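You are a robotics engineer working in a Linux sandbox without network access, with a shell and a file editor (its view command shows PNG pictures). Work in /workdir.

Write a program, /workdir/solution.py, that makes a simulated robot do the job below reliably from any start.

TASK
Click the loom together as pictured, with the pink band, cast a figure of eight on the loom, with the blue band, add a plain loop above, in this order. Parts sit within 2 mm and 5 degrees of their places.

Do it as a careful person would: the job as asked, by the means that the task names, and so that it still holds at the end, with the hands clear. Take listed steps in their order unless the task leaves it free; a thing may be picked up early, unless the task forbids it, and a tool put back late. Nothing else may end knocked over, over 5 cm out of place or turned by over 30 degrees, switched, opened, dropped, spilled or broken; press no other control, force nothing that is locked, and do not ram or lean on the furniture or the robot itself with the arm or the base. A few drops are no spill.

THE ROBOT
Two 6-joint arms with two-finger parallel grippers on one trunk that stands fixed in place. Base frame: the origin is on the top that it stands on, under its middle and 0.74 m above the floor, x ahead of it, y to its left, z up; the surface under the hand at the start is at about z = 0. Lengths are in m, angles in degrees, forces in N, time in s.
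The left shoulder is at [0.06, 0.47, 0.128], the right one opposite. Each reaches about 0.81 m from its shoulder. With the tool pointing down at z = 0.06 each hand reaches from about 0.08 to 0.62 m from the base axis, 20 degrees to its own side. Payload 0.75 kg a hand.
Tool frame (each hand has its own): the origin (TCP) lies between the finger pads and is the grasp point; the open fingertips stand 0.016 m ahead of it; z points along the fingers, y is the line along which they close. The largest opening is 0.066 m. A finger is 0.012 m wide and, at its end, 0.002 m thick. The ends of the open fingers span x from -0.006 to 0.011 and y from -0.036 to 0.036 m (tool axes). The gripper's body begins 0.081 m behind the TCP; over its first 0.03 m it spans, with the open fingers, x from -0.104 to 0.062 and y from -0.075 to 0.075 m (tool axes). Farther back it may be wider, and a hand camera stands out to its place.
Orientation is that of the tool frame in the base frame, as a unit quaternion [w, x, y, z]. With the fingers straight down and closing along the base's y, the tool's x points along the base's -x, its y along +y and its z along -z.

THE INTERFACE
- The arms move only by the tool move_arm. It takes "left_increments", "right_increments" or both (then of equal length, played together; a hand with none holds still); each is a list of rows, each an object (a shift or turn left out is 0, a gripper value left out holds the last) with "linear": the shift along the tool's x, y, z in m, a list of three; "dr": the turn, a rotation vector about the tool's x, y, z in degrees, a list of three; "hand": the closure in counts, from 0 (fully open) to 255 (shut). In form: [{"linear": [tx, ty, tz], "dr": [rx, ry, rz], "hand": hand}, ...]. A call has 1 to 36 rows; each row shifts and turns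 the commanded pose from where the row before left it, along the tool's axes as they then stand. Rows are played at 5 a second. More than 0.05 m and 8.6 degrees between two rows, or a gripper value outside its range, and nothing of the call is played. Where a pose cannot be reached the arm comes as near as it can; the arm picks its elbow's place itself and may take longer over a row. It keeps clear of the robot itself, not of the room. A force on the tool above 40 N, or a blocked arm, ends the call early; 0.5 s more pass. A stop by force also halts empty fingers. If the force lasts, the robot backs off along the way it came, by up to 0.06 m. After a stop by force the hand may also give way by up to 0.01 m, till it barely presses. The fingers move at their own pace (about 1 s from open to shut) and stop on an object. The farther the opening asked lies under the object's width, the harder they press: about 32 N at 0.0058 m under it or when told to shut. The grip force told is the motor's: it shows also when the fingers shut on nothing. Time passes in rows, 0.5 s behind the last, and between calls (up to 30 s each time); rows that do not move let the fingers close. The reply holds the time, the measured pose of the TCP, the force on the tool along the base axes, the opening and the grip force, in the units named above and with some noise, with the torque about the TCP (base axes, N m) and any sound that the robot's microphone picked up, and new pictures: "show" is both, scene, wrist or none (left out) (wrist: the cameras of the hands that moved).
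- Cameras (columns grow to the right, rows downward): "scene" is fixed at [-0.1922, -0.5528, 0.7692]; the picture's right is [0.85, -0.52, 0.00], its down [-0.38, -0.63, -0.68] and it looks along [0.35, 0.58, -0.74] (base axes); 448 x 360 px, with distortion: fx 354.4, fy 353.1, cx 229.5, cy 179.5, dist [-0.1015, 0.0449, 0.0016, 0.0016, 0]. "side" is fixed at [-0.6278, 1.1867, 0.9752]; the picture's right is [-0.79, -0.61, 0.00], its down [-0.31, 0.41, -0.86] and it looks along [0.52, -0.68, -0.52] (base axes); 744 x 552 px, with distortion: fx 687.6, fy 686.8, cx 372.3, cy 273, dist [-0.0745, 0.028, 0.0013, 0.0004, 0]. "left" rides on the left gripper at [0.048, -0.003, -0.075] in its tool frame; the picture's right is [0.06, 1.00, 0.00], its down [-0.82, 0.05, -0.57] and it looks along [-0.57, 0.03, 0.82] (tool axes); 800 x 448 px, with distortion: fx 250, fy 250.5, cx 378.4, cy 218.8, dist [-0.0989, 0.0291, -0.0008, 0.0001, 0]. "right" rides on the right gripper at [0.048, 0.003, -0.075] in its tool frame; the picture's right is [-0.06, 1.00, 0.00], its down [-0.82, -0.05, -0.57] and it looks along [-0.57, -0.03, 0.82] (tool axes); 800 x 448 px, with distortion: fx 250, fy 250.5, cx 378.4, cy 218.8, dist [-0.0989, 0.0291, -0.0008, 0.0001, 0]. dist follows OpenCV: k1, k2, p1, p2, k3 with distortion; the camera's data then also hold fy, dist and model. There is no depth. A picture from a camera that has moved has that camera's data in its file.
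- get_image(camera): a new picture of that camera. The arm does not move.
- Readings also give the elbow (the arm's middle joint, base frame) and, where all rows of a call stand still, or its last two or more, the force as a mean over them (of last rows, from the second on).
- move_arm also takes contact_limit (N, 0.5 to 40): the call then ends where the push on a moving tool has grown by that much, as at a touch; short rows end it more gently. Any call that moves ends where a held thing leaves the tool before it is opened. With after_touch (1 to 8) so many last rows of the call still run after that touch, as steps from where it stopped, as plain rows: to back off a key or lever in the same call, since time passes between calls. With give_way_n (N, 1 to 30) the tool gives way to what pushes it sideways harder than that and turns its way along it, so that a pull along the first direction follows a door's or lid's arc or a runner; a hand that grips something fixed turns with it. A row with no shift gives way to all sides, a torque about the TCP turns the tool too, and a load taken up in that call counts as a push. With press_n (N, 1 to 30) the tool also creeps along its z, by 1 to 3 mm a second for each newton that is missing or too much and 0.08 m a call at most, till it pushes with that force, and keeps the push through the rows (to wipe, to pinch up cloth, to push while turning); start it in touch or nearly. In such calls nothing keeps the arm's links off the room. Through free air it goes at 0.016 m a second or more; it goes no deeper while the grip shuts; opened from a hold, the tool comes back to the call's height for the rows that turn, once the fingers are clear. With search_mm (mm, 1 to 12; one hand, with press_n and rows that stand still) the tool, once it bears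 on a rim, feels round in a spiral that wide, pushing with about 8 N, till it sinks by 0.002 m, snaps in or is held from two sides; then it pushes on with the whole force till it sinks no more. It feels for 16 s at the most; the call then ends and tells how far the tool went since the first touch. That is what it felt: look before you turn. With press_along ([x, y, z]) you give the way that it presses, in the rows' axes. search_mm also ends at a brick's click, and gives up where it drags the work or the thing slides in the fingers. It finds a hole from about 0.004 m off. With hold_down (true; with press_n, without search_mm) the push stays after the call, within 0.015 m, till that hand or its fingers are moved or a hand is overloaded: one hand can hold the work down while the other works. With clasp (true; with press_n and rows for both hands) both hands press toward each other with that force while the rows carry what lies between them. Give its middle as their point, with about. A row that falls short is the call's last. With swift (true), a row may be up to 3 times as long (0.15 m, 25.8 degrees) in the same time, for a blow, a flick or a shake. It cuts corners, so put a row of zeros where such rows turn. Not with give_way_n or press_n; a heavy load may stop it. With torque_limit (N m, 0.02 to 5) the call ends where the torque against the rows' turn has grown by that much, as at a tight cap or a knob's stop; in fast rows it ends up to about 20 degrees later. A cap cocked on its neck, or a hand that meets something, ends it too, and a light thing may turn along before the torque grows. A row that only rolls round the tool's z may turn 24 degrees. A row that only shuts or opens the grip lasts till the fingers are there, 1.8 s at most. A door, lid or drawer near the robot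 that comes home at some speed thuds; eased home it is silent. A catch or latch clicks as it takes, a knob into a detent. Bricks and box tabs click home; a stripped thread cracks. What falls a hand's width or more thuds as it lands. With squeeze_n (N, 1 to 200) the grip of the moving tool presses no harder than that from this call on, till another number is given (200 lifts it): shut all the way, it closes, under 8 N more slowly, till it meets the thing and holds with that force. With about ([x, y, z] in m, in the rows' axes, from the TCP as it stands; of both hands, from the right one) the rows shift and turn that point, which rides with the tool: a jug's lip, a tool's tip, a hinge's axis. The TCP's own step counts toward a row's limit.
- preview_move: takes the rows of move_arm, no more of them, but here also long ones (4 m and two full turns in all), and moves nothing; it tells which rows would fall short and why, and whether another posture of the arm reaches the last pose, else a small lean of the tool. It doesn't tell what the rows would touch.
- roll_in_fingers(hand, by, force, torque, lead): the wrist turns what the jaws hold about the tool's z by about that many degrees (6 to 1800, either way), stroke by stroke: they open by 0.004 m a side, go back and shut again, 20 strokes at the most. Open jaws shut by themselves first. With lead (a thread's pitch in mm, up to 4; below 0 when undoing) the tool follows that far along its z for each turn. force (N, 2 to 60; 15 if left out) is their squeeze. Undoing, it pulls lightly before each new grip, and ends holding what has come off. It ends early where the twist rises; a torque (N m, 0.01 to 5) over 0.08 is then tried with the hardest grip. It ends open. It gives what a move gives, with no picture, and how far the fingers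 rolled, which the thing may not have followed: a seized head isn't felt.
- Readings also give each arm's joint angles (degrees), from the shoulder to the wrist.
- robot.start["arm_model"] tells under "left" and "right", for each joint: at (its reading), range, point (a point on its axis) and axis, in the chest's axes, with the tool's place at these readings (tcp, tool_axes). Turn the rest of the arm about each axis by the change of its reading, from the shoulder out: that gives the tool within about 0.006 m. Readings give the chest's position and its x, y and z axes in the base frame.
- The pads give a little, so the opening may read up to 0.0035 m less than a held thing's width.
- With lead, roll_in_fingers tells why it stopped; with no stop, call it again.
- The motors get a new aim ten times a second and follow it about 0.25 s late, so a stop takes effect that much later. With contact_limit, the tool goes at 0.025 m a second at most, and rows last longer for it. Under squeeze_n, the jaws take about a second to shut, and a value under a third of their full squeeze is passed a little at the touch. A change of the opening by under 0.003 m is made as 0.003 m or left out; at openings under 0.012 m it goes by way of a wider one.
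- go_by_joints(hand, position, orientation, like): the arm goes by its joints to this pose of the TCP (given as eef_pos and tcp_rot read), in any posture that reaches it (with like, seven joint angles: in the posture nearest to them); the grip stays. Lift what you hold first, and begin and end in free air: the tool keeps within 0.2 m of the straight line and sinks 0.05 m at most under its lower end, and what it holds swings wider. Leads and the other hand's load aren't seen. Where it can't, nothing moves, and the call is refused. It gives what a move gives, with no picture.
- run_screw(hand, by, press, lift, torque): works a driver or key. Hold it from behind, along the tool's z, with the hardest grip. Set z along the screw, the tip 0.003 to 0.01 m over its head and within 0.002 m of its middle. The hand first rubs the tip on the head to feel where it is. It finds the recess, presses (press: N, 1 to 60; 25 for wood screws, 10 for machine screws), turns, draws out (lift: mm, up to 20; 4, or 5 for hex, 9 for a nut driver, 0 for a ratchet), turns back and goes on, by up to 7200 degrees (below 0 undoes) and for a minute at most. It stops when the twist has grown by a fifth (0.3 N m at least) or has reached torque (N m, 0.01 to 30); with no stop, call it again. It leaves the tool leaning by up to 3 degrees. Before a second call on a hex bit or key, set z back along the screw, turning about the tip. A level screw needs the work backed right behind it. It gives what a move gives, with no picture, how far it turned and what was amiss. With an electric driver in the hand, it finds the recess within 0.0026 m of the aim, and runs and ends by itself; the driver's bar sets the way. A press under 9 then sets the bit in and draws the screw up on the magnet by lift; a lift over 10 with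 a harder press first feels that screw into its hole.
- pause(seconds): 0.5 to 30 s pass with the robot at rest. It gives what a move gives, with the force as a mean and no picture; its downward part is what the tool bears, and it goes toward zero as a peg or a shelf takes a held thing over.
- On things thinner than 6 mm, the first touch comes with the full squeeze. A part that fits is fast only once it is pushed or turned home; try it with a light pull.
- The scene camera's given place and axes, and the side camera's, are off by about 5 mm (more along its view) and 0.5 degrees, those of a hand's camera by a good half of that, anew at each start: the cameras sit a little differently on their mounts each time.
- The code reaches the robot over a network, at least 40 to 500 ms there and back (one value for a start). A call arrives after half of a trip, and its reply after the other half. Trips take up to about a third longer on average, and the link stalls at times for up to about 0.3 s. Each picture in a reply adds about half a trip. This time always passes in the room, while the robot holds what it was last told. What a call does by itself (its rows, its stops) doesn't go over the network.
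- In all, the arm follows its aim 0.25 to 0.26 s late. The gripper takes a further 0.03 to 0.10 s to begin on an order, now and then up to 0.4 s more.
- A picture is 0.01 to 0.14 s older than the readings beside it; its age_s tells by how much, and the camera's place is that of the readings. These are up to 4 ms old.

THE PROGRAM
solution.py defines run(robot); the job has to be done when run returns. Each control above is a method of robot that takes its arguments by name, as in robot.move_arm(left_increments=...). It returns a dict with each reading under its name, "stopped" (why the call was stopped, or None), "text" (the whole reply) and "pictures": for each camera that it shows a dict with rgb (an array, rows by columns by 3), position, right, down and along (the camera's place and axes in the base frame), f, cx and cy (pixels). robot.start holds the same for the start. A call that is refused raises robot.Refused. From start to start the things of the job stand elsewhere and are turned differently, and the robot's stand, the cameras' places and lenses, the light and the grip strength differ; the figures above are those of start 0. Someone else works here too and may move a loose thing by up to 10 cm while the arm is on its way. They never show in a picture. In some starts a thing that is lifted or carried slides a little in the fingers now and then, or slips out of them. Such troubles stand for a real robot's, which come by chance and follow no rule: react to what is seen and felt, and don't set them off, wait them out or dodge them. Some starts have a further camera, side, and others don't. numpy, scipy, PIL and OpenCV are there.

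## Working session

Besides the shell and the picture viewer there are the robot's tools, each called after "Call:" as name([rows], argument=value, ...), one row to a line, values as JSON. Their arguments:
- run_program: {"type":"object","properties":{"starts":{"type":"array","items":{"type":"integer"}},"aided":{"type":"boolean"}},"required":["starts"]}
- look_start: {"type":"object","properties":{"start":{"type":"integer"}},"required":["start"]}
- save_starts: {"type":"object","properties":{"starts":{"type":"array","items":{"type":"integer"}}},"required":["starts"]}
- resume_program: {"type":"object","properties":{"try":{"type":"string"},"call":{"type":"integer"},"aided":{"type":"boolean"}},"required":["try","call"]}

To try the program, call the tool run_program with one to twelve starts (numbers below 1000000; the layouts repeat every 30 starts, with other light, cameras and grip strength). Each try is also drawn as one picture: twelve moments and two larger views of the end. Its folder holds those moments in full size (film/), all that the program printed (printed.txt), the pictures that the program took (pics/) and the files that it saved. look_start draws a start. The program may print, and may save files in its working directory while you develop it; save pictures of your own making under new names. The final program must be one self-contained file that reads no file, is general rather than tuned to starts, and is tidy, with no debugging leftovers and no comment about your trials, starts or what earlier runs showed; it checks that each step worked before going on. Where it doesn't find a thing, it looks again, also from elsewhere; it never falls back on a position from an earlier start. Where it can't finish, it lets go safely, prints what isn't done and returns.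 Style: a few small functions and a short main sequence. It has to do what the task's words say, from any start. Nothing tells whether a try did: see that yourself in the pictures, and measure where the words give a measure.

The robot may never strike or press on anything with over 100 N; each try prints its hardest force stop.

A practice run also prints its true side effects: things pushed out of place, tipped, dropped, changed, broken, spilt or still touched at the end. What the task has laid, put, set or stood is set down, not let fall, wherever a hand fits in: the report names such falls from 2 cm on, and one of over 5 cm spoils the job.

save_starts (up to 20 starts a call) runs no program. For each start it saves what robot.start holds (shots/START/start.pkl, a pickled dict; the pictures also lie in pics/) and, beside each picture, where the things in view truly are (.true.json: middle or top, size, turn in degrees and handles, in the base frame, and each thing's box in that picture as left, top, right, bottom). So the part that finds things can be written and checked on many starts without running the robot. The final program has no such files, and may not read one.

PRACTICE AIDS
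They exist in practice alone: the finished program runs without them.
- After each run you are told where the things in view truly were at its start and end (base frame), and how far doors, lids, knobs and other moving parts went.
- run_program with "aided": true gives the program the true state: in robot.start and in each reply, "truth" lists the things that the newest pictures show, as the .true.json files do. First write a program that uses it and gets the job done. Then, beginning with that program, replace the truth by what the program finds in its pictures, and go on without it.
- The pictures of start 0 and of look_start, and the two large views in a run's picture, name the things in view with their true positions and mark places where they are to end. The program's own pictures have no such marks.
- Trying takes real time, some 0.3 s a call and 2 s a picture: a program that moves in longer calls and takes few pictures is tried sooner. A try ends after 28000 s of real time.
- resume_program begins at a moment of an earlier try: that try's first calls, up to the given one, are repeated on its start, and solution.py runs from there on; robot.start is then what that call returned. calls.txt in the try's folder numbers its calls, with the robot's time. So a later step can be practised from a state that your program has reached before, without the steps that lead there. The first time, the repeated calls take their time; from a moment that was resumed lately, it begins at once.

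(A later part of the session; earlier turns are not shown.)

```bash
cd /workdir && cat src/40_scene.py src/45_search.py
```

```text
# ---------------------------------------------------------------- the table

MAP_STEP = 0.002
MAP_X, MAP_Y = np.arange(-0.24, 0.6, MAP_STEP), np.arange(-0.7, 0.7, MAP_STEP)
MAP = np.stack(np.meshgrid(MAP_X, MAP_Y, [0.0], indexing='ij'), -1)[:, :, 0]
# The robot's own feet, shoulders and mast, as upright cylinders: x, y to both sides, radius, height.
FIXTURES = [(0.06, 0.47, 0.105, 0.04), (-0.08, 0.47, 0.09, 0.09), (0.06, 0.47, 0.06, 0.2),
            (0.0, 0.0, 0.057, 0.085), (-0.025, 0.0, 0.03, 1.0), (-0.065, 0.0, 0.03, 1.0), (-0.105, 0.0, 0.03, 1.0)]
TABLE_HALF, STAND = 0.68, 0.11
# The board and the band stand, as boxes: how far ahead of the board's middle, and a top corner (mm).
FITTINGS = [(0, (43, 141, 11)), (0, (12, 163, 6)), (0, (25, 101, 17)),
            (STAND, (14, 52, 15)), (STAND, (13, 73, 6)), (STAND, (3, 36, 25))]
PARK, HUB = (0.27, 0.47, 0.24), (0.24, 0.25, 0.18)
SURVEY = [(0.3, 0.4, -15), (0.3, 0.14, -15), (0.24, 0.3, 0), (0.2, 0.14, 0), (0.08, 0.2, 0), (-0.03, 0.22, 10)]


def mapped(views, measure, height=0.0, cells=MAP):
    """For each cell of the table map, the mean of measure(view) over the views that show it, the nearest first."""
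    total, weights = np.zeros(cells.shape[:2]), np.full(cells.shape[:2], 1e-9)
    for view in views:
        pixels = view.project(cells + [0, 0, height])
        weight = sample(view.free, pixels) / norm(cells - view.pose[:3, 3], axis=-1) ** 4
        total += weight * sample(np.float32(measure(view)), pixels)
        weights += weight
    return total / weights


def shows_table(view):
    colours = cv2.blur(view.rgb, (3, 3))
    blue, magenta = view.tints(colours)
    return (abs(blue) < 0.075) & (abs(magenta) < 0.05) & (colours.mean(-1) > 60)


def shows_board(view):
    colours = cv2.blur(view.rgb, (3, 3))
    blue, magenta = view.tints(colours)
    return (blue > 0.3) & (abs(magenta) < 0.15) & (colours.mean(-1) > 55)


def on_map(values, points):
    return ndimage.map_coordinates(values, ((points[:, :2] - MAP[0, 0, :2]) / MAP_STEP).T, order=0, mode='nearest')


def enter_solid(heights, corners):
    """Enter the solid between these corners in a map of heights."""
    cells = np.int32(((corners[:, 1::-1] - MAP[0, 0, 1::-1]) / MAP_STEP).round())
    inside = cv2.fillConvexPoly(np.zeros(heights.shape, np.uint8), cv2.convexHull(cells), 1) > 0
    heights[inside] = np.maximum(heights[inside], corners[:, 2].max())


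def open_table(views):
    """The cells of the map where these pictures show bare table, or small things on it."""
    return ndimage.minimum_filter(ndimage.maximum_filter(mapped(views, shows_table) > 0.7, 21), 21)


def upright_at(place, arm):
    """The tool pointing down at a place on this arm's side."""
    return shift(*np.multiply(place, [1, arm.sign, 1])) @ DOWN


class Scene:
    """What is known of the table: the board's pose, bare places and how high things stand."""

    def __init__(self, robot):
        self.robot = robot
        self.arms = [Arm(robot, 'left'), Arm(robot, 'right')]
        self.board = self.casting = None
        self.fixed = self.heights = np.zeros(MAP.shape[:2])
        self.table = np.zeros(MAP.shape[:2], bool)
        self.loose, self.seated, self.failed = [], [], []
        self.sides = -0.62, 0.62

    def travel(self, arm, goal, **options):
        """Take the hand through free air by the lowest way that clears everything, taking new aim near its end."""
        if not arm.reaches(goal, -1):
            raise Trouble('a place is out of reach')
        last = arm.solve(goal)
        hub = np.r_[arm.solve(upright_at(HUB, arm))[:5], (arm.joints[5] + last[5]) / 2]
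        routes = [[last]]
        for middle, height in product(([], [hub]), (0.055, 0.07, 0.085, 0.105, 0.13, 0.18)):
            up, down = (arm.solve(arm.lifted(pose, height - pose[2, 3])) for pose in (arm.pose, goal))
            routes.append([up, *middle, down, last])
        hull = np.r_[HAND_HULL, finger_points(arm.width), finger_points(options.get('opening', 0)), arm.load]
        heights = ndimage.maximum_filter(self.heights, 15)

        def cost(route):
            way = way_through([arm.joints, *route])
            room = np.array([self.clearance(arm, joints, hull, heights) for joints in way])
            top = max(arm.pose_at(joints)[2, 3] for joints in way)
            return (np.maximum(20 - room / MM, 0) ** 2).sum() + len(way) + 0.5 * top / MM

        routes.sort(key=cost)
        way = way_through([arm.joints, *next(filter(arm.may_go, routes), routes[0])])
        TRACE.append(('travel', SPY.n, [round(self.clearance(arm, joints, hull, heights) / MM) for joints in way], round(max(arm.pose_at(joints)[2, 3] for joints in way) / MM)))  #DBG
        if len(way) > 7:
            arm.follow(way_through([arm.joints, *way[:-4]]), **options)
            way, options = way_through([arm.joints, *way[-4:]]), {}
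        arm.follow(way, **options)
        TRACE.append(('arrived', SPY.n, (arm.pose - goal)[:3, 3] / MM))  #DBG
        if norm((arm.pose - goal)[:3, 3]) > 0.025:
            raise Trouble('the %s arm did not get where it should' % arm.side)

    def park(self, arm):
        """Take an arm out of the way; tells whether it had to move."""
        arm.tweak = np.eye(4)
        away = norm((arm.pose - upright_at(PARK, arm))[:3, 3]) > 0.03
        if away:
            self.travel(arm, upright_at(PARK, arm))
        return away

    def make_way(self, arm):
        return self.park(self.arms[arm.sign > 0])

    def survey(self, arm):
        """Pictures of this arm's half of the table."""
        views = []
        for x, y, tilt in SURVEY:
            self.travel(arm, flat(x, y * arm.sign, 0, 0.21) @ turn('y', tilt) @ DOWN, opening=FULL_OPEN)
            views.append(arm.look())
        return views

    def map_heights(self, views):
        """Behind any wide edge beyond the band stand, something is taken to rise like a leaning card."""
        ahead, aside, _ = np.moveaxis(carry(inv(self.board), MAP), -1, 0)
        edges = mapped(views, lambda view: ndimage.minimum_filter(shows_table(view), 3) | (purple(view.rgb) > 0.1)) < 0.6
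        behind = np.maximum.accumulate(edges & (ahead > STAND + 0.04 * (abs(aside) < 0.1)) | (ahead > 0.25))
        hidden = ndimage.binary_opening(ndimage.maximum_filter(behind, (1, 9)), np.ones((1, 90)))
        self.fixed = ndimage.maximum_filter(np.minimum(2 * np.cumsum(hidden, 0) * MAP_STEP + 0.012 * hidden, 0.27), (3, 29))
        self.sides = [side * max(TABLE_HALF + side * self.board[1, 3], 0.62) for side in (-1, 1)]
        self.fixed[-1] = self.fixed[:, (MAP_Y < max(self.sides[0], MAP_Y[1])) | (MAP_Y > min(self.sides[1], MAP_Y[-2]))] = 1
        self.table = open_table(views)
        for ahead, corner in FITTINGS:
            enter_solid(self.fixed, carry(self.board @ shift(ahead), mirrored([corner])))
        for x, y, radius, top in FIXTURES:
            self.fixed[np.hypot(MAP[..., 0] - x, abs(MAP[..., 1]) - y) < radius] = top
        self.map_parts()

    def map_parts(self, without=None):
        self.heights = self.fixed.copy()
        for part in self.loose + self.seated:
            if part is not without:
                enter_solid(self.heights, carry(part.pose, part.hull))

    def parts(self, kind):
        return [part for part in self.loose + self.seated if isinstance(part, kind)]

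    def height_at(self, points):
        return on_map(self.heights, points)

    def clearance(self, arm, joints, hull=HAND_HULL, heights=None):
        """By how much the hand clears everything on the table, and the elbow the table's sides."""
        points, elbow = carry(arm.pose_at(joints), hull), arm.elbow(joints)[1]
        below = on_map(self.heights if heights is None else heights, points)
        return min((points[:, 2] - below).min(), elbow - self.sides[0], self.sides[1] - elbow)

    def allows(self, arm, pose, room=0.012, margin=3.0):
        """Whether the hand can take a pose, unless things went wrong there twice."""
        failures = sum(hand is arm and norm((pose - place)[:3] * [0.1, 0.1, 0.1, 1]) < 0.05 for hand, place in self.failed)
        return failures < 2 and arm.reaches(pose, margin) and self.clearance(arm, arm.solve(pose)) > room

    def permits(self, arm, poses):
        """Whether the robot's own guard lets the tool take these poses, one after the other."""
        stops = [arm.solve(pose) for pose in [upright_at(HUB, arm), arm.lifted(poses[0], 0.13 - poses[0][2, 3])] + poses]
        return arm.may_go(stops) or self.make_way(arm) and arm.may_go(stops)

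    def viewpoint(self, arm, eyes, sights):
        """A pose of the tool with its camera at one of these places, from which it sees all these points."""
        def candidates():
            for eye, tilt in product(eyes, (0, 20, -20, 40)):
                poses = [flat(*eye[:2], yaw, eye[2]) @ turn('y', tilt) @ DOWN @ shift(*-arm.mount[:3, 3]) for yaw in range(0, 360, 20)]
                poses = [pose for pose in poses if arm.sees(pose, sights).all() and self.allows(arm, pose, 0.035, 4)]
                poses = [pose for pose in poses if self.clearance(arm, arm.solve(pose), finger_points(FULL_OPEN)) > 0.025]
                yield from sorted(poses, key=lambda pose: norm(arm.solve(pose) - arm.joints))[:1]

        for pose in islice(candidates(), 6):
            if self.permits(arm, [pose]):
                return pose
        raise Trouble('a place cannot be looked at')

    def views_across(self, place, distance, corner, first=None):
        """Slanting pictures of a level rectangle (corner in mm) from both of its sides, by whichever hand can take them."""
        sights, views = carry(place, mirrored([(*corner, 0), (0, 0, 0)])), []
        for side in (1, -1):
            eyes = [carry(place @ turn('z', yaw) @ turn('x', side * slant), [0, 0, distance * far])
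                    for slant, far in ((45, 1), (35, 1.2), (20, 1.2)) for yaw in (0, 25, -25)]
            for arm in sorted(self.arms, key=lambda arm: norm(arm.shoulder - place[:3, 3]) * (arm is not first)):
                with suppress(Trouble):
                    pose = self.viewpoint(arm, eyes, sights)
                    self.make_way(arm)
                    self.travel(arm, pose, opening=FULL_OPEN)
                    views.append(arm.look())
                    break
        return views

    def find_board(self, views):
        """A first guess of the board's pose: the blue-grey patch of its size."""
        blue = mapped(views, shows_board, BOARD_TOP) > 0.4
        labels, count = ndimage.label(ndimage.binary_opening(ndimage.binary_closing(blue, iterations=4), iterations=6))
        guesses = []
        for label in range(1, count + 1):
            centre, size, angle = cv2.minAreaRect(np.float32(MAP[labels == label][:, :2] / MM))
            miss = norm(np.sort(size) * MM - 2 * BOARD_HALF)
            guesses.append((miss, *np.array(centre) * MM, wrap(2 * (angle + 90 * (size[0] > size[1]))) / 2))
        if not guesses or min(guesses)[0] > 0.12:
            return None
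        return flat(*min(guesses)[1:])

    def board_views(self, arm, count=8):
        """Pictures of the board from postures that differ as much as they can."""
        poses = [self.board @ flat(0, aside * arm.sign, yaw, height) @ turn('y', tilt) @ DOWN @ shift(-back)
                 for aside in (0.03, 0.1, 0.17, 0.24) for yaw in range(0, 360, 45)
                 for tilt, height, back in ((0, 0.07, 0.02), (0, 0.13, 0.03), (30, 0.09, 0.03), (-20, 0.09, 0.0))]
        poses = [pose for pose in poses if self.allows(arm, pose, 0.04, 6)]
        rim = carry(self.board, [[x * BOARD_HALF[0], y * BOARD_HALF[1], 0] for x in (-1, 1) for y in (-1, -0.5, 0, 0.5, 1)])
        poses = [pose for pose in poses if arm.sees(pose, rim).sum() > 6]
        joints = np.array([arm.solve(pose) for pose in poses]).reshape(-1, 6)
        if len(poses) < 4:
            raise Trouble('the board cannot be seen from enough sides')
        chosen = [int(abs(joints[:, 5]).argmin())]
        while len(chosen) < min(count, len(poses)):
            apart = norm((joints[:, None] - joints[chosen]) * [2, 1, 1, 1, 1, 0.4], axis=-1)
            chosen.append(int(apart.min(1).argmax()))
        views = []
        for index in sorted(chosen, key=lambda i: joints[i, 5]):
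            self.travel(arm, poses[index])
            views.append(arm.look())
        return views

    def calibrate(self, views):
        """Fit joint offsets, camera mounts and the board's pose to pictures of the board and of the fingers."""
        mounts, board = [arm.mount for arm in self.arms], self.board
        doubt = np.r_[np.tile([2.5] * 6 + [2, 3, 4, 0.3, 0.3, 0.3] + [4, 2, 0.7, 0.2, 0.25, 0.01], 2), 30, 30, 10]

        def adopt(x):
            for arm, mount, part in zip(self.arms, mounts, (x[:18], x[18:36])):
                arm.offsets, arm.mount = part[:6], mount @ nudge(part[6:12])
                arm.stand = shift(*arm.shoulder) @ nudge(part[12:]) @ shift(*-arm.shoulder)
            self.board = board @ nudge([x[36], x[37], 0, 0, 0, x[38]])

        def camera(view):
            return inv(self.board) @ view.arm.pose_at(view.joints) @ view.arm.mount

        def weigh(information, noise):
            return np.linalg.cholesky(inv(inv(information + 1e-6 * np.eye(6)) + np.diag(np.square(noise)))).T

        def misses(x):
            adopt(x)
            return np.concatenate([x / doubt] + [weight @ step_between(seen, view.arm.mount if own else camera(view))
                                                 for view, own, seen, weight in sights])

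        fingers = []
        for view in views:
            seen, information, count = fit_fingers(view, view.arm.mount)
            if count > 50:
                fingers.append((view, True, seen, weigh(information, [0.6] * 3 + [0.1] * 3)))
        x = np.zeros(39)
        for spread, reaches in ((15, (60, 35, 20, 10, 5, 3)), (5, (20, 10, 5, 3)), (2, (8, 4, 3))):
            sights = list(fingers)
            for view in views:
                seen, information, count = fit_board(view, camera(view), [spread] * 3 + [spread / 3] * 3, reaches)
                if count > 60:
                    sights.append((view, False, seen, weigh(information, [0.3] * 3 + [0.09] * 3)))
            fit = least_squares(misses, x, loss='soft_l1', max_nfev=12, diff_step=None, x_scale=doubt)
            x = fit.x
            adopt(x)
            cost = fit.cost  #DBG
        for view in views:
            view.pose = self.board @ camera(view)
        note_calibration(self, sights, views); say('calib', len(fingers), len(sights) - len(fingers), round(cost))  #DBG

    def prepare(self):
        """Look the table over and calibrate both arms; gives the pictures of the table."""
        views = []
        for arm in self.arms:
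            self.park(arm)
        for arm in self.arms:
            own = self.survey(arm)
            arm.table_tint = np.median(np.concatenate(
                [np.reshape([tint[:150:4, 200:600:4] for tint in view.tints()], (2, -1)) for view in own], 1), 1)
            views += own
            self.park(arm)
        self.board = self.find_board(views)
        if self.board is None:
            raise Trouble('the loom board was not found')
        self.map_heights(views)
        close = []
        for arm in self.arms:
            close += self.board_views(arm)
            self.park(arm)
        self.calibrate(views + close)
        self.map_heights(views)
        return views



# ---------------------------------------------------------------- the parts as they are found and held

# The tool's pose on a part, the opening to come with, the width to expect and the squeeze.
Grip = namedtuple('Grip', 'pose opening width squeeze')


def reach_down(lean, yaw):
    """The tool's pose round the lowest point of its fingertips, leaning about the line along which they close."""
    corner = TIP + np.array([(lean != 0) + 4.5 * np.sign(lean), 0, 0]) * MM
    return turn('z', yaw) @ turn('y', -lean) @ DOWN @ shift(*-corner)


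def upright(pose):
    return pose[2, 2] > 0.7


def resting(pose, across, spin):
    """The doubt about a part that rests on the table: it may only shift along it and spin."""
    up = abs(pose[2, :3]).round()
    return np.r_[across * (1 - up), spin * up] + 0.02


class Part:
    """A loose or seated part; its frame is in the middle of its underside, with x along it."""

    def __init__(self, pose):
        self.pose = pose

    @property
    def middle(self):
        return carry(self.pose, self.hull.mean(0))

    @property
    def floor(self):
        return carry(self.pose, self.hull)[:, 2].min()

    def doubt(self):
        return resting(self.pose, 2, 3) if self.floor < 3 * MM else np.array([2, 2, 2, 3, 3, 3])

    def grips(self, pose):
        """The grips that come from above and do not reach under the part."""
        floor = carry(pose, self.hull)[:, 2].min() - 0.3 * MM
        return [grip for grip in self.home_grips + self.spare_grips if (pose @ grip.pose)[2, 2] < -0.57
                and carry(pose @ grip.pose, finger_points(grip.opening))[:, 2].min() > floor]


class Cross(Part):
    name, clear = 'cross piece', False
    hull = mirrored([(x, 7, z) for x in (10, 21) for z in (0, 8.8)])
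    rests = [shift(z=height * MM) @ turn('x', roll) @ shift(z=-4.4 * MM) for roll, height in ((0, 4.4), (90, 7), (-90, 7), (180, 4.4))]
    home_grips = [Grip(shift(z=5.5 * MM) @ reach_down(0, yaw), 0.026, 0.013, 200) for yaw in (0, 180)]
    # Leaning, by its sides or its studs; then by its tabs, at a slant that lets it be tipped over.
    spare_grips = ([Grip(shift(z=z * MM) @ reach_down(lean, yaw + way), opening, width, 15)
                    for z, way, opening, width in ((1.5, 0, 0.024, 0.013), (1.5, 90, 0.05, 0.04), (6.5, 0, 0.024, 0.013))
                    for lean in (0, 30, -30) for yaw in (0, 180)]
                   + [Grip(shift(z=4.4 * MM) @ turn('x', roll) @ shift(z=-depth * MM) @ reach_down(0, yaw), 0.052, 0.04, 15)
                      for depth, rolls in ((4.5, (45, -45)), (1.5, (135, -135))) for roll in rolls for yaw in (90, -90)])
    lead_in, play, ways, crown = 3 * MM, 0.9, (0, 180), (0, 0, 7.4 * MM)

    @staticmethod
    def fit(view, guess, doubt):
        return fit_cross(view, guess, doubt)

    @staticmethod
    def spot(scene, views):
        """Level frames where these pictures hint at a piece, those seen from nearest first."""
        known = [part.pose for part in scene.parts(Cross)]
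        hints = [(norm((view.pose - place)[:3, 3]), place) for view in views
                 for place in spot_crosses(view, purple_patches(view, known), 4 * MM)]
        return [place for _, place in sorted(hints, key=lambda hint: hint[0]) if on_map(scene.fixed, place[None, :3, 3]) < 0.03]

    @staticmethod
    def recognise(scene, views, place):
        """The pose of the piece that these pictures show near a place, on whichever face it lies; or None."""
        def fitted(view, patches, guess):
            pose = fit_cross(view, guess, [8, 8, 8, 2, 2, 2] + resting(guess, 0, 8))
            if pose is not None and Cross(pose).floor < 5 * MM:
                pose = fit_cross(view, flat(*Cross(pose).middle[:2], yaw_of(pose)) @ rest, resting(guess, 5, 5))
            if pose is None:
                return 0, None
            model = painted(view, pose, CROSS_SOLIDS)
            seen = np.isin(patches, patches[model]) & (patches > 0)
            return (model & seen).sum() / (model | seen).sum(), pose

        sights, known = [], [part.pose for part in scene.parts(Cross)]
        for view in views:
            patches = purple_patches(view, known)
            spots = sorted(spot_crosses(view, patches, 4 * MM), key=lambda spot: norm((spot - place)[:3, 3]))
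            sights += [(view, patches, shift(z=-4 * MM) @ spot) for spot in spots[:1] if norm((spot - place)[:3, 3]) < 0.045]
        tries = []
        for rest in Cross.rests:
            tries.append([fitted(view, patches, spot @ rest) for view, patches, spot in sights])
        say('  recognise', [v.name for v, _, _ in sights], [[round(float(c), 2) for c, _ in t] for t in tries])  #DBG
        match, pose = max(max(tries, key=lambda fits: sum(match for match, _ in fits)), key=lambda fit: fit[0], default=(0, None))
        return pose if match > 0.76 else None


class Bar(Part):
    name, clear = 'peg bar', True
    hull = mirrored([(x, 4.4, z) for x in (10, 32, 54) for z in (0, PEG_TOP)])
    rests = [ON_ITS_SIDE, ON_ITS_SIDE @ turn('z', 180), np.eye(4)]
    home_grips = [Grip(shift(z=2 * MM) @ reach_down(0, yaw), 0.022, 0.008, 200) for yaw in (0, 180)]
    # Round two neighbouring pegs, with the fingers' lowest point on the table as the bar lies.
    spare_grips = [Grip(inv(rest) @ shift(along * MM, -4.5 * MM, 0.5 * MM) @ reach_down(lean, yaw), 0.034, 0.025, 15)
                   for rest in rests[:2] for along in (0, -20, 20, -40, 40) for lean, yaw in ((47, 90), (-42, -90), (0, 90), (0, -90))]
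    lead_in, play, ways, crown = 6.5 * MM, 1.3, (0,), (10 * MM, 0, PEG_TOP * MM)

    @staticmethod
    def fit(view, guess, doubt):
        pose, contrast = fit_bar(view, guess, doubt)
        view.count = round(contrast, 3)  #DBG
        return pose if contrast > 0.13 else None

    @staticmethod
    def spot(scene, views):
        """Level frames where these pictures hint at a bar, the clearest first."""
        unknown = open_table(views) & ~ndimage.binary_dilation(scene.heights > 0)
        combs = spot_combs(mapped(views, sparkle, 4.5 * MM), unknown, MAP_STEP)
        return [flat(*MAP[cell][:2], yaw) for score, cell, yaw in combs if score > 0.1]

    @staticmethod
    def recognise(scene, views, place):
        """The pose of the bar that these pictures show near a place, lying or standing; or None."""
        guesses = [place @ flat(0, aside * MM, yaw) @ rest for aside, yaw, rest in
                   ((0, 0, ON_ITS_SIDE), (0, 180, ON_ITS_SIDE), (14, 180, ON_ITS_SIDE), (7, 0, np.eye(4)), (-4, 0, np.eye(4)))]
        tries = [[fit_bar(view, guess, resting(guess, 5, 3)) for view in views] for guess in guesses]
        fits = max(tries, key=lambda fits: sum(contrast for _, contrast in fits))
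        pose, contrast = max(fits, key=lambda fit: fit[1], default=(None, 0))
        say('  recognise', [v.name for v in views], [[round(float(c), 2) for _, c in t] for t in tries])  #DBG
        return pose if contrast > 0.15 else None


def enter_part(scene, kind, pose, last):
    """Enter a part as loose.  Its ends look alike: it is taken to lie on the side, or else to point the way, that it last did."""
    part = kind(max(pose, pose @ turn('z', 180), key=lambda pose: 2 * pose[2, :2] @ last[2, :2] + pose[:3, 0] @ last[:3, 0]))
    if all(norm(part.middle - other.middle) > 0.012 for other in scene.parts(kind)):
        scene.loose.append(part)
        scene.map_parts()


def follow_hints(scene, kind, views, last, tried):
    """Enter the parts of a kind that these pictures hint at, each once it is recognised in them or in closer ones."""
    half, most = kind.hull[:, :2].max(0) / MM, len(tried) + 7 - len(scene.parts(kind))
    for place in kind.spot(scene, views):
        if len(scene.parts(kind)) < 4 and len(tried) < most and all(
                (abs(step_between(other, place)[:2]) > [1.8 * half[0], 16]).any() for other in tried):
            tried.append(place)
            pose = None if kind.clear else kind.recognise(scene, views, place)
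            if pose is None or not upright(pose):
                pose = kind.recognise(scene, scene.views_across(place, 0.165, half + 8), place)
            say('  hint', place[:2, 3] / MM, round(yaw_of(place)), None if pose is None else (kind(pose).middle / MM, round(yaw_of(pose)), pose[2, :3]))  #DBG
            if pose is not None:
                enter_part(scene, kind, pose, last)


def search(scene, kind, last, views=()):
    """Find the missing parts of a kind: in these pictures, else round the last pose of one, else outward from there."""
    grid = [np.array(spot) for spot in product((0.0, 0.2, 0.4), (-0.4, -0.2, 0.0, 0.2, 0.4))]
    spots, tried = [last[:2, 3]] + sorted(grid, key=lambda spot: norm(spot - last[:2, 3])), []
    while len(scene.parts(kind)) < 4 and (views or spots):
        say(' search', spots[:1])  #DBG
        follow_hints(scene, kind, views or scene.views_across(flat(*spots.pop(0), 0), 0.25, (60, 60)), last, tried)
        views = ()
```

```bash
cd /workdir && cat src/50_handling.py; cat dev/hooks.py; cat tools/band.py
```

```text
# ---------------------------------------------------------------- planning

def over(tool):
    """The pose from which a part is looked at before it is gripped."""
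    return shift(z=0.03) @ tool @ shift(-0.01)


def can_hold(scene, arm, grip, pose, bend):
    """Whether the hand fits round a part at this pose and can come and go, with its elbow bent at least so far."""
    tool = pose @ grip.pose
    if not (arm.solve(tool)[2] > bend and all(scene.allows(arm, place) for place in (tool, over(tool)))):
        return False
    fingers = carry(tool, finger_points(grip.opening))
    return bool((scene.height_at(fingers) <= np.maximum(fingers[:, 2], 0)).all())


def holds(scene, part, pose, bend):
    return ((arm, grip) for grip in part.grips(pose) for arm in scene.arms if can_hold(scene, arm, grip, pose, bend))


def free_places(scene, hull, start, toward):
    """Level frames in which a hull is on the open table, those on the way from a point toward a pose first."""
    room = ndimage.distance_transform_edt(scene.table & (scene.heights == 0)) * MAP_STEP
    spots = MAP[::8, ::8][(room > 0.02)[::8, ::8] & (norm(MAP[::8, ::8], axis=-1) > 0.1)]
    spots = spots[np.argsort(norm(spots - start, axis=1) + 1.5 * norm(spots - toward[:3, 3], axis=1))][:500]
    yaws = sorted(range(0, 360, 30), key=lambda yaw: abs(wrap(yaw - yaw_of(toward))))
    places = (flat(x, y, yaw) for (x, y, _), yaw in product(spots, yaws))
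    return (place for place in places if on_map(room, carry(place, hull)).min() > 0.015)


def plan(scene, part, seats, bend):
    """How many moves take the part to one of these seats, and the first move's arm, grip and goal; or None."""
    def permitted(arm, grip, pose):
        return scene.permits(arm, [over(pose @ grip.pose), pose @ grip.pose])

    def places(rest):
        return (place @ rest for place in free_places(scene, carry(rest, part.hull), part.middle, seats[0]))

    def moves(options, goals):
        return ((arm, grip, goal) for goal in goals for arm, grip in options
                if (goal @ grip.pose)[2, 2] < -0.57 and can_hold(scene, arm, grip, goal, max(bend, 35) + 2))

    def finishes(pose, bend):
        return (end for end in ends if upright(pose) and can_hold(scene, *end[:2], pose, bend))

    scene.map_parts(without=part)
    ends = [(arm, grip, seat) for seat, grip, arm in product(seats, part.home_grips, scene.arms)
            if scene.allows(arm, over(seat @ grip.pose)) and arm.solve(seat @ grip.pose)[2] > 45]
    ends.sort(key=lambda end: -ease(end[0], end[2] @ end[1].pose))
    for arm, grip, seat in finishes(part.pose, bend):
        if permitted(arm, grip, part.pose) and permitted(arm, grip, seat):
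            return 1, (arm, grip, seat)
    ends = [end for end in ends if permitted(*end)]
    first = list(islice((hold for hold in holds(scene, part, part.pose, bend) if permitted(*hold, part.pose)), 6))
    stands = list(islice((place for place in places(np.eye(4)) if any(finishes(place, max(bend, 35) + 2))), 300 * bool(first)))
    for move in islice(moves(first, stands), 20):
        if permitted(*move):
            return 2, move
    for rest in sorted(part.rests, key=upright, reverse=True) if stands else []:
        for move in islice(moves(first, places(rest)), 300):
            if any(moves(list(islice(holds(scene, part, move[2], max(bend, 35) + 2), 6)), stands[::3])) and permitted(*move):
                return 3, move
    return None


def ease(arm, tool):
    """How comfortable a pose is: the arm not stretched and the wrist not wound up."""
    joints = arm.solve(tool)
    return min(joints[2], 70) - abs(joints[5]) / 30


def choose_move(scene, kind, seats):
    """The loose part of a kind that is fewest moves from these seats, the number of moves and the first of them; or None."""
    for bend in (45, 35, 20):
        plans = []
        for part in [part for part in scene.loose if isinstance(part, kind)]:
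            found = plan(scene, part, seats, bend)
            plans += [(part, *found)] if found else []
            if found and found[0] == 1:
                break
        if plans:
            return min(plans, key=lambda entry: entry[1])
    return None


# ---------------------------------------------------------------- handling

def rise(arm, height=0.03):
    goal = arm.lifted(arm.pose, height)
    for _ in range(3):
        if arm.pose[2, 3] < goal[2, 3] - 0.005:
            arm.move(goal, stride=0.012)


def descend(arm, tool):
    """Bring the open fingers down to a pose from over it."""
    arm.move(shift(z=0.014) @ tool)
    arm.settle(shift(z=0.014) @ tool, 1.5, 3.0, 3)
    for _ in range(3):
        arm.move(shift(z=0.006) @ tool, stride=0.004)
        n = len(TRACE)  #DBG
        arm.land(tool, 0.7)
        miss = (arm.pose - tool)[:3, 3] / MM
        say('  down', sum(t[0] == 'land' for t in TRACE[n:]), miss, step_between(tool, arm.pose)[3:], arm.force)  #DBG
        if -1.5 < miss[2] < 2.5 and norm(miss[:2]) < 1.5:
            break
    arm.relax()


def locate(scene, arm, part, grip):
    """Bring the hand over a part and find its pose again; where it shows faintly from there, look across it."""
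    scene.travel(arm, over(part.pose @ grip.pose), opening=grip.opening)
    pose = part.fit(arm.look(), part.pose, part.doubt())
    say('  located', VIEWS[-1].name, VIEWS[-1].count, None if pose is None else step_between(part.pose, pose))  #DBG
    if pose is not None:
        return pose
    scene.map_parts()
    views = scene.views_across(flat(*part.middle[:2], yaw_of(part.pose)), 0.165, part.hull[:, :2].max(0) / MM + 8, arm)
    poses = [pose for pose in (part.fit(view, part.pose, part.doubt()) for view in views) if pose is not None]
    say('  across', [(v.name, float(v.count)) for v in views], [step_between(part.pose, pose)[:3] for pose in poses])  #DBG
    if not poses:
        raise Trouble('a %s was not where it had been' % part.name)
    pose = poses[0] @ nudge(step_between(poses[0], poses[-1]) / 2)
    scene.make_way(arm)
    scene.map_parts(without=part)
    scene.travel(arm, over(pose @ grip.pose), opening=grip.opening)
    return pose


def pick(scene, arm, part, grip):
    """Grip a part and lift it; gives its pose in the tool's frame."""
    part.pose = locate(scene, arm, part, grip)
    descend(arm, part.pose @ grip.pose)
    arm.grip(0, grip.squeeze)
    say('  gripped', arm.width, step_between(part.pose @ grip.pose, arm.pose), arm.force)  #DBG
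    if abs(arm.width - grip.width) > 0.0035:
        let_go(arm, grip.opening)
        raise Trouble('a %s was missed' % part.name)
    held = inv(arm.pose) @ part.pose
    held[1, 3] = inv(grip.pose)[1, 3]
    arm.load = carry(held, part.hull)
    rise(arm, 0.025)
    return held


def let_go(arm, opening):
    arm.relax()
    arm.grip(opening)
    arm.load = NOTHING
    rise(arm)


def measure_held(part, grip, view, held, doubt):
    """The pose in the tool's frame of the part in the fingers, which may have slid there; None if it shows too faintly."""
    if view.width < grip.width - 0.004:
        raise Trouble('a %s slipped from the fingers' % part.name)
    for spread in (1, 4):
        pose = part.fit(view, view.arm.pose @ held, np.multiply(doubt, spread))
        say('  in hand', view.name, view.count, None if pose is None else step_between(view.arm.pose @ held, pose), view.arm.width)  #DBG
        if pose is not None:
            return inv(view.arm.pose) @ pose
    return None


def set_down(arm, tool, opening):
    """Lower the hand onto a pose from over it, till its load rests on the table, and let go there."""
    arm.move(shift(z=0.007) @ tool, stride=0.008)
    arm.land(tool, 1.5, 2 * MM)
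    say('  put', step_between(tool, arm.pose), arm.force)  #DBG
    if (arm.pose - tool)[2, 3] > 0.008 and arm.force[2] < TOUCH:
        raise Trouble('the %s arm did not get down to the table' % arm.side)
    miss = (arm.pose - tool)[:2, 3]
    let_go(arm, opening)
    return miss


def put_down(scene, arm, part, grip, held, goal):
    """Set the held part down on the table, where it is taken up in another way."""
    scene.travel(arm, shift(z=0.025) @ goal @ inv(held))
    seen = measure_held(part, grip, arm.look(), held, [1.0, 1.0, 1.0, 2, 2, 2])
    tool = goal @ inv(held if seen is None else seen)
    part.pose = shift(*set_down(arm, tool, grip.opening)) @ goal


def empty_hand(scene, arm):
    """Set down on the open table whatever the hand still holds."""
    rise(arm, 0.025)
    if len(arm.load) and arm.width > 0.0003:
        slanted = turn('z', -yaw_of(arm.pose)) @ shift(*-arm.pose[:3, 3]) @ arm.pose
        hull = carry(slanted, np.r_[arm.load, finger_points(arm.width + 0.012)[:54]])
        tools = (shift(z=-hull[:, 2].min()) @ place @ slanted for place in free_places(scene, hull, arm.pose[:3, 3], arm.pose))
        for tool in tools:
            if scene.allows(arm, tool, margin=4) and arm.solve(tool)[2] > 45 and scene.permits(arm, [tool]):
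                scene.travel(arm, shift(z=0.025) @ tool)
                set_down(arm, tool, arm.width + 0.012)
                break
    else:
        arm.load = NOTHING


def sight_board(scene, arm):
    """A picture, with the arm's calibration touched up so that it shows the board in its place."""
    view = arm.look()
    seen, _, count = fit_board(view, inv(scene.board) @ view.pose, [1.0] * 3 + [0.1] * 3, (8, 4, 3))
    if count > 60:
        arm.tweak = scene.board @ seen @ inv(view.pose) @ arm.tweak
        say('  tweak', count, (scene.board @ seen - view.pose)[:3, 3] / MM)  #DBG
        view.pose = scene.board @ seen
    return view


def press(arm, floor, most):
    """Push down ever harder until something snaps in; give up early if the tool stays high over its floor."""
    for force in range(7, most + 1, 3):
        if arm.snapped or force > 13 and (arm.pose - floor)[2, 3] > 3 * MM:
            break
        arm.push(force)
        say('  push', force, (arm.pose - floor)[:3, 3] / MM, arm.force, arm.snapped)  #DBG
    arm.relax()


def insert(scene, arm, part, grip, held, seat):
    """Line the held part up with its seat, lower it in and push, until it has snapped in or is down in it."""
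    scene.travel(arm, shift(z=0.03) @ seat @ inv(held))
    arm.snapped = False
    for x, y in ((0, 0), (0, 0), (0, 0), (0.8, 0), (-0.8, 0), (0, 0.7), (0, -0.7), (0, 0)):
        arm.move(shift(z=part.lead_in + 0.006) @ seat @ inv(held), stride=0.008)
        held = measure_held(part, grip, sight_board(scene, arm), held, [2, 0.7, 0.6, 0.5, 1, 1.5])
        if held is None:
            raise Trouble('a %s shifted in the fingers' % part.name)
        aim = seat @ shift(x * MM, y * MM)
        n = len(TRACE)  #DBG
        arm.land(shift(z=part.lead_in) @ aim @ inv(held), 0.4, part.lead_in)
        say('  landed', sum(t[0] == 'land' for t in TRACE[n:]), step_between(seat, arm.pose @ held), arm.force)  #DBG
        if norm(step_between(aim, arm.pose @ held)[:2]) < part.play:
            press(arm, aim @ inv(held), 28)
            if arm.snapped or (arm.pose @ held - seat)[2, 3] < 1.5 * MM:
                return
    raise Trouble('a %s did not go into its seat' % part.name)


def thumb_in(arm, part, tool):
    """Press a part that lies in its seat home with the shut fingertips."""
    floor = shift(*carry(part.pose, part.crown) - carry(tool, TIP)) @ tool
    arm.grip(0)
    descend(arm, shift(z=MM) @ floor)
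    press(arm, floor, 37)
    rise(arm, 0.02)


def click_in(scene, arm, part, grip, held, seat):
    """Put the held part in its seat; it counts as seated once it was heard to snap in and is not seen elsewhere."""
    insert(scene, arm, part, grip, held, seat)
    let_go(arm, grip.opening)
    pose = part.fit(sight_board(scene, arm), seat, [1, 1, 1, 0.5, 0.5, 1])
    say('  seated', arm.snapped, VIEWS[-1].name, VIEWS[-1].count, None if pose is None else step_between(seat, pose))  #DBG
    part.pose, miss = seat, np.nan if pose is None else norm(step_between(seat, pose)[:2])
    if not arm.snapped and miss < 1.3:
        thumb_in(arm, part, seat @ grip.pose)
    if not arm.snapped or miss > 3:
        raise Trouble('a %s did not snap in' % part.name)
    scene.loose.remove(part)
    scene.seated.append(part)


def recover(scene, arm, part, grip):
    """After a move has failed: note where, put down what the hand holds and find the part again."""
    scene.failed.append((arm, arm.pose))
    carried = len(arm.load)
    empty_hand(scene, arm)
    held = arm.pose @ inv(grip.pose)
    scene.loose.remove(part)
    scene.map_parts()
    search(scene, type(part), flat(*held[:2, 3], yaw_of(held)) if carried else part.pose)


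def advance(scene, part, count, move):
    """Make the first of so many moves that take a part to its seat; tells whether it is in."""
    arm, grip, goal = move
    say(part.name, count, arm.side, part.pose[:2, 3] / MM, '->', goal[:2, 3] / MM, np.round(yaw_of(goal)), 'tilt', np.round(np.degrees(np.arccos(-(part.pose @ grip.pose)[2, 2]))), 'J3', arm.solve(part.pose @ grip.pose)[2].round(), SPY.n + BASE_CALL)  #DBG
    try:
        scene.map_parts()
        scene.make_way(arm)
        scene.map_parts(without=part)
        (click_in if count == 1 else put_down)(scene, arm, part, grip, pick(scene, arm, part, grip), goal)
    except Trouble:
        trouble_seen(scene, arm, __import__('sys').exc_info()[1])  #DBG
        recover(scene, arm, part, grip)
    scene.map_parts()
    if part not in scene.seated: checkpoint(scene, 'put down')  #DBG
    return part in scene.seated


def fill_seat(scene, kind, seat):
    """Click a part of a kind into a seat; with none in reach, look for them all anew."""
    seats = [scene.board @ seat @ turn('z', yaw) for yaw in kind.ways]
    for _ in range(14):
        choice = choose_move(scene, kind, seats)
        if choice is None:
            say('NO PLAN', [p.middle / MM for p in scene.loose if isinstance(p, kind)]); checkpoint(scene, 'no plan')  #DBG
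            loose = [part for part in scene.loose if isinstance(part, kind)]
            scene.loose, scene.failed = [part for part in scene.loose if part not in loose], []
            scene.map_parts()
            search(scene, kind, loose[0].pose if loose else scene.board @ kind.rests[0])
            choice = choose_move(scene, kind, seats)
        if choice is None:
            raise Trouble('no %s is within reach' % kind.name)
        if advance(scene, *choice):
            return
    raise Trouble('no %s could be brought to its seat' % kind.name)

# ================= dev hooks
import pickle, time, copy, traceback, base64
np.set_printoptions(precision=2, suppress=True, linewidth=200)
VAR = [0.25, 0.5, 0.5]; TRACE = []; VIEWS = []; CALLS = []; EXTRA = {}; TRUTH = []
def say(*a):
    with open('dbg.txt', 'a') as f: print(*a, file=f)
def trouble_seen(scene, arm, trouble):
    print('TROUBLE', SPY.n + BASE_CALL, trouble, 'w=%.4f' % arm.width); say('TROUBLE', SPY.n + BASE_CALL, trouble, arm.width, arm.pose[:3, 3] / MM, arm.reply['text'][-300:] if arm.reply['stopped'] else '')
    checkpoint(scene, 'trouble'); EXTRA['troubles'] = EXTRA.get('troubles', 0) + 1
    if EXTRA['troubles'] > 6: raise SystemExit('too many troubles')
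class Spy:
    def __init__(s, r): s.r = r; s.start = r.start; s.Refused = r.Refused; s.n = 0; s.pics = {}; s.t = 0
    def __getattr__(s, k):
        f = getattr(s.r, k)
        def g(**kw):
            if s.t > 4200: raise SystemExit('too long')
            o = f(**kw); s.n += 1; s.t = o.get('t', s.t)
            if 'truth' in o: s.truth = o['truth']; TRUTH.append((s.n, o['truth']))
            for c in o.get('pictures', {}): s.pics[c] = s.pics.get(c, 0) + 1
            CALLS.append((k, kw, {a: b for a, b in o.items() if a not in ('pictures',)}))
            if o.get('stopped') or 'sound' in o.get('text', '') or 'heard' in o.get('text', ''):
                say('   [call %d t=%s]' % (s.n + BASE_CALL, s.t), o.get('stopped'), [l for l in o['text'].split('\n') if 'sound' in l or 'heard' in l])
            return o
        return g
def note_view(v):
    v.name = '%s%d' % (v.arm.side[0], SPY.pics[v.arm.side]); v.call = SPY.n
    VIEWS.append(v)
    if len(VIEWS) > 34: [VIEWS[-5].__dict__.pop(k, 0) for k in ('grain', 'free', 'last')]
def note_calibration(scene, sights, views):
    EXTRA['sights'] = [(v.name, own, seen, w) for v, own, seen, w in sights]
def arm_state(a): return {k: v for k, v in a.__dict__.items() if k not in ('robot', 'reply', 'open_view')}
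def scene_state(sc): return dict(arms=[arm_state(a) for a in sc.arms], rest={k: v for k, v in sc.__dict__.items() if k not in ('robot', 'arms', 'casting')})
def pack(st):
    r = st['rest']; r.pop('heights'); r['failed'] = []; r['fixed'] = np.float16(r['fixed'])
    for k in ('loose', 'seated'): r[k] = [(type(p).__name__, p.__dict__) for p in r[k]]
    return st
def unpack(r):
    r['fixed'] = r['heights'] = np.float64(r['fixed'])
    for k in ('loose', 'seated'):
        L = []
        for n, d in r[k]:
            p = globals()[n].__new__(globals()[n]); p.__dict__.update(d); L.append(p)
        r[k] = L
    return r
def checkpoint(sc, name):
    say('  ck', name, SPY.n + BASE_CALL)
    pickle.dump(pack(scene_state(sc)), open('ck_%d.pkl' % (SPY.n + BASE_CALL), 'wb'))
def restore(robot):
    import zlib
    st = pickle.loads(zlib.decompress(base64.b64decode(STATE)))
    sc = Scene.__new__(Scene); sc.robot = robot; sc.__dict__.update(unpack(st['rest'])); sc.arms = []
    for d in st['arms']:
        a = Arm.__new__(Arm); a.__dict__.update(d); [a.__dict__.setdefault(*kv) for kv in (('driven', np.ones(6, bool)), ('sense', np.zeros(6)), ('slack', SLACK), ('snapped', False), ('load', NOTHING))]; a.robot = robot; a.reply = robot.start; sc.arms.append(a); a.open_view = View(a, robot.get_image(camera=a.side)['pictures'][a.side]); a.open_view.width = FULL_OPEN
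    sc.casting = None; sc.map_parts(); sc.__dict__.setdefault('failed', []); sc.__dict__.setdefault('done', len(sc.seated))
    return sc
_run = globals().get("run")
def run(robot):
    global SPY
    SPY = Spy(robot); t0 = time.process_time()
    if STATE:
        g = globals(); cls = Scene
        def make(r):
            g['Scene'] = cls; sc = restore(r); cls.prepare = lambda s: []; return sc
        if not globals().get('OWN_RESTORE'): g['Scene'] = make
    try: _run(SPY)
    except BaseException: traceback.print_exc(file=__import__('sys').stdout); print('CRASH')
    vs = [dict({k: x for k, x in v.__dict__.items() if k not in ('picture', 'arm', 'free', 'last', 'grain') and not k.startswith('_')}, arm=arm_state(v.arm)) for v in VIEWS]
    pickle.dump(dict(trace=TRACE, views=vs, calls=CALLS, extra=EXTRA, truth=TRUTH), open('log.pkl', 'wb'))
    print('cpu %.0f calls %d t %.0f' % (time.process_time() - t0, SPY.n, SPY.t))
"""band.py run names [scale] [ncol] [half]: crops round the two pegs"""
from common import *
log,V=loadrun(sys.argv[1]); sc=loadck('026_start0',478)
names=list(V) if sys.argv[2]=='all' else sys.argv[2].split(',')
scale=float(sys.argv[3]) if len(sys.argv)>3 else 4; n=int(sys.argv[4]) if len(sys.argv)>4 else 3
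half=eval(sys.argv[5]) if len(sys.argv)>5 else (65,40)
A = log['extra'].get('A', sc.board @ flat(0.0167, -0.09, -90, 0.0373))
pts=carry(A,np.concatenate([circle(x,3.3,0) for x in (0,20)]))
ims=[crop(V[k],carry(A,[0.010,0,-0.003]),half,scale,pts) for k in names]
save('a',tile(ims,n,names))
```

```bash
cd /workdir && cat tools/common.py | head -70; ls runs | tail -12; ls runs/046_start0 runs/046_start0/film
```

```text
import sys, pickle, glob, json, os
sys.path.insert(0, '/workdir/tools')
import numpy as np, cv2
import lib
from lib import *
np.set_printoptions(precision=2, suppress=True, linewidth=200)
def rundir(r):
    return '/workdir/runs/' + r if os.path.isdir('/workdir/runs/' + r) else sorted(glob.glob('/workdir/runs/%s*' % r))[-1]
def loadrun(r):
    d = rundir(r)
    log = pickle.load(open(d + '/log.pkl', 'rb'))
    pics = {s[0]: [f for f in sorted(glob.glob(d + '/pics/*_%s.png' % s), key=lambda f: int(os.path.basename(f).split('_')[0])) if not os.path.basename(f).startswith('000_')] for s in ('left', 'right')}
    for k in pics:
        n = sum(st['name'][0] == k for st in log['views'])
        if log['views'] and len(pics[k]) > n and log.get('resumed', True): pics[k] = pics[k][len(pics[k]) - max([int(st['name'][1:]) for st in log['views'] if st['name'][0] == k] or [0]):]
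    views = {}
    for st in log['views']:
        v = View.__new__(View); v.__dict__.update(st)
        a = Arm.__new__(Arm); a.__dict__.update(st['arm']); v.arm = a
        v.file = pics[v.name[0]][int(v.name[1:]) - 1]
        v.picture = cv2.imread(v.file)[..., ::-1].copy()
        views[v.name] = v
    return log, views
def loadck(r, n=None):
    d = rundir(r)
    fs = sorted(glob.glob(d + '/ck_*.pkl'), key=lambda f: int(f.split('_')[-1][:-4]))
    st = pickle.load(open(fs[-1] if n is None else (d + '/ck_%d.pkl' % n if n > 20 else fs[n]), 'rb'))
    sc = Scene.__new__(Scene); sc.loose = []; sc.seated = []; sc.__dict__.update(unpack(st['rest']) if 'fixed' in st['rest'] else st['rest']); sc.arms = []
    for x in st['arms']:
        a = Arm.__new__(Arm); a.__dict__.update(x); sc.arms.append(a)
    sc.__dict__.setdefault('failed', []); sc.middle = sc.board[1, 3]
    return sc
def ortho(v, frame, x0, x1, y0, y1, z, res, pose=None):
    X, Y = np.meshgrid(np.arange(x1, x0, -res), np.arange(y1, y0, -res), indexing='ij')
    uv = np.float32(v.project(carry(frame, np.stack([X, Y, X * 0 + z], -1)), pose))
    return cv2.remap(v.rgb, uv[..., 0], uv[..., 1], cv2.INTER_CUBIC)
def save(name, im):
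    cv2.imwrite('/workdir/v/' + name + '.png', np.clip(im, 0, 255).astype(np.uint8)[..., ::-1] if im.ndim == 3 else np.clip(im, 0, 255).astype(np.uint8))
def tile(ims, n, labels=None):
    ims = [np.ascontiguousarray(np.clip(i if i.ndim == 3 else np.dstack([i] * 3), 0, 255).astype(np.uint8)) for i in ims]
    if labels is not None:
        for i, l in zip(ims, labels): cv2.putText(i, str(l), (3, 13), 0, 0.45, (255, 0, 0), 1)
    H = max(i.shape[0] for i in ims) + 2; W = max(i.shape[1] for i in ims) + 2
    ims = [cv2.copyMakeBorder(i, 0, H - i.shape[0], 0, W - i.shape[1], 0) for i in ims]
    while len(ims) % n: ims.append(ims[0] * 0)
    return np.vstack([np.hstack(ims[i:i + n]) for i in range(0, len(ims), n)])
def crop(v, centre, half, scale, pts=None, pose=None, rot=True):
    """crop round a 3D point (or pixel), enlarged, with 3D points drawn"""
    c = v.project(np.array(centre, float), pose) if len(centre) == 3 else np.array(centre, float)
    hx, hy = (half, half) if np.isscalar(half) else half
    M = np.array([[scale, 0, (hx - c[0]) * scale], [0, scale, (hy - c[1]) * scale]], float)
    im = np.clip(cv2.warpAffine(v.rgb, M, (int(2 * hx * scale), int(2 * hy * scale)), flags=cv2.INTER_CUBIC), 0, 255).astype(np.uint8)
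    if pts is not None:
        for p in v.project(np.array(pts, float), pose):
            q = M @ np.r_[p, 1]; cv2.circle(im, (int(round(q[0] * 16)), int(round(q[1] * 16))), 16, (0, 255, 0), -1, cv2.LINE_AA, 4)
    return np.ascontiguousarray(im[::-1, ::-1]) if rot else im
def recal(r):
    """re-run the calibration of a run offline; gives scene and views sharing its arms"""
    log, V = loadrun(r); sc = loadck(r, 0)
    for a in sc.arms:
        a.offsets = np.zeros(6); a.stand = np.eye(4)
    A = {a.side: a for a in sc.arms}
    for v in V.values(): v.arm = A[v.arm.side]
    n = max(i for i, v in enumerate(V.values()) if v.name in [s[0] for s in log['extra']['sights']])
    views = list(V.values())[:n + 1]
    for v in V.values(): v.pose = v.arm.pose_at(v.joints) @ v.arm.mount
    sc.calibrate(views)
    for v in V.values(): v.pose = v.arm.pose_at(v.joints) @ v.arm.mount
    return log, V, sc, views
RUNS = ['013_start0'] + ['014_start%d' % i for i in (1, 3, 9, 12, 14, 17, 21, 25)]
044_start0
045_start0
046_start0
046_start11
046_start13
046_start17
046_start21
046_start3
046_start5
046_start6
046_start8
046_start9
runs/046_start0:
calls.txt
ck_163.pkl
ck_205.pkl
ck_239.pkl
ck_320.pkl
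ck_356.pkl
ck_404.pkl
ck_440.pkl
ck_514.pkl
ck_553.pkl
ck_622.pkl
ck_669.pkl
ck_717.pkl
ck_750.pkl
ck_807.pkl
ck_844.pkl
ck_871.pkl
ck_922.pkl
ck_953.pkl
dbg.txt
film
film.png
log.pkl
pics
printed.txt
solution.py

runs/046_start0/film:
00_0s.png
01_36s.png
02_93s.png
03_132s.png
04_206s.png
05_287s.png
06_439s.png
07_604s.png
08_746s.png
09_872s.png
10_1072s.png
11_1213s.png
```

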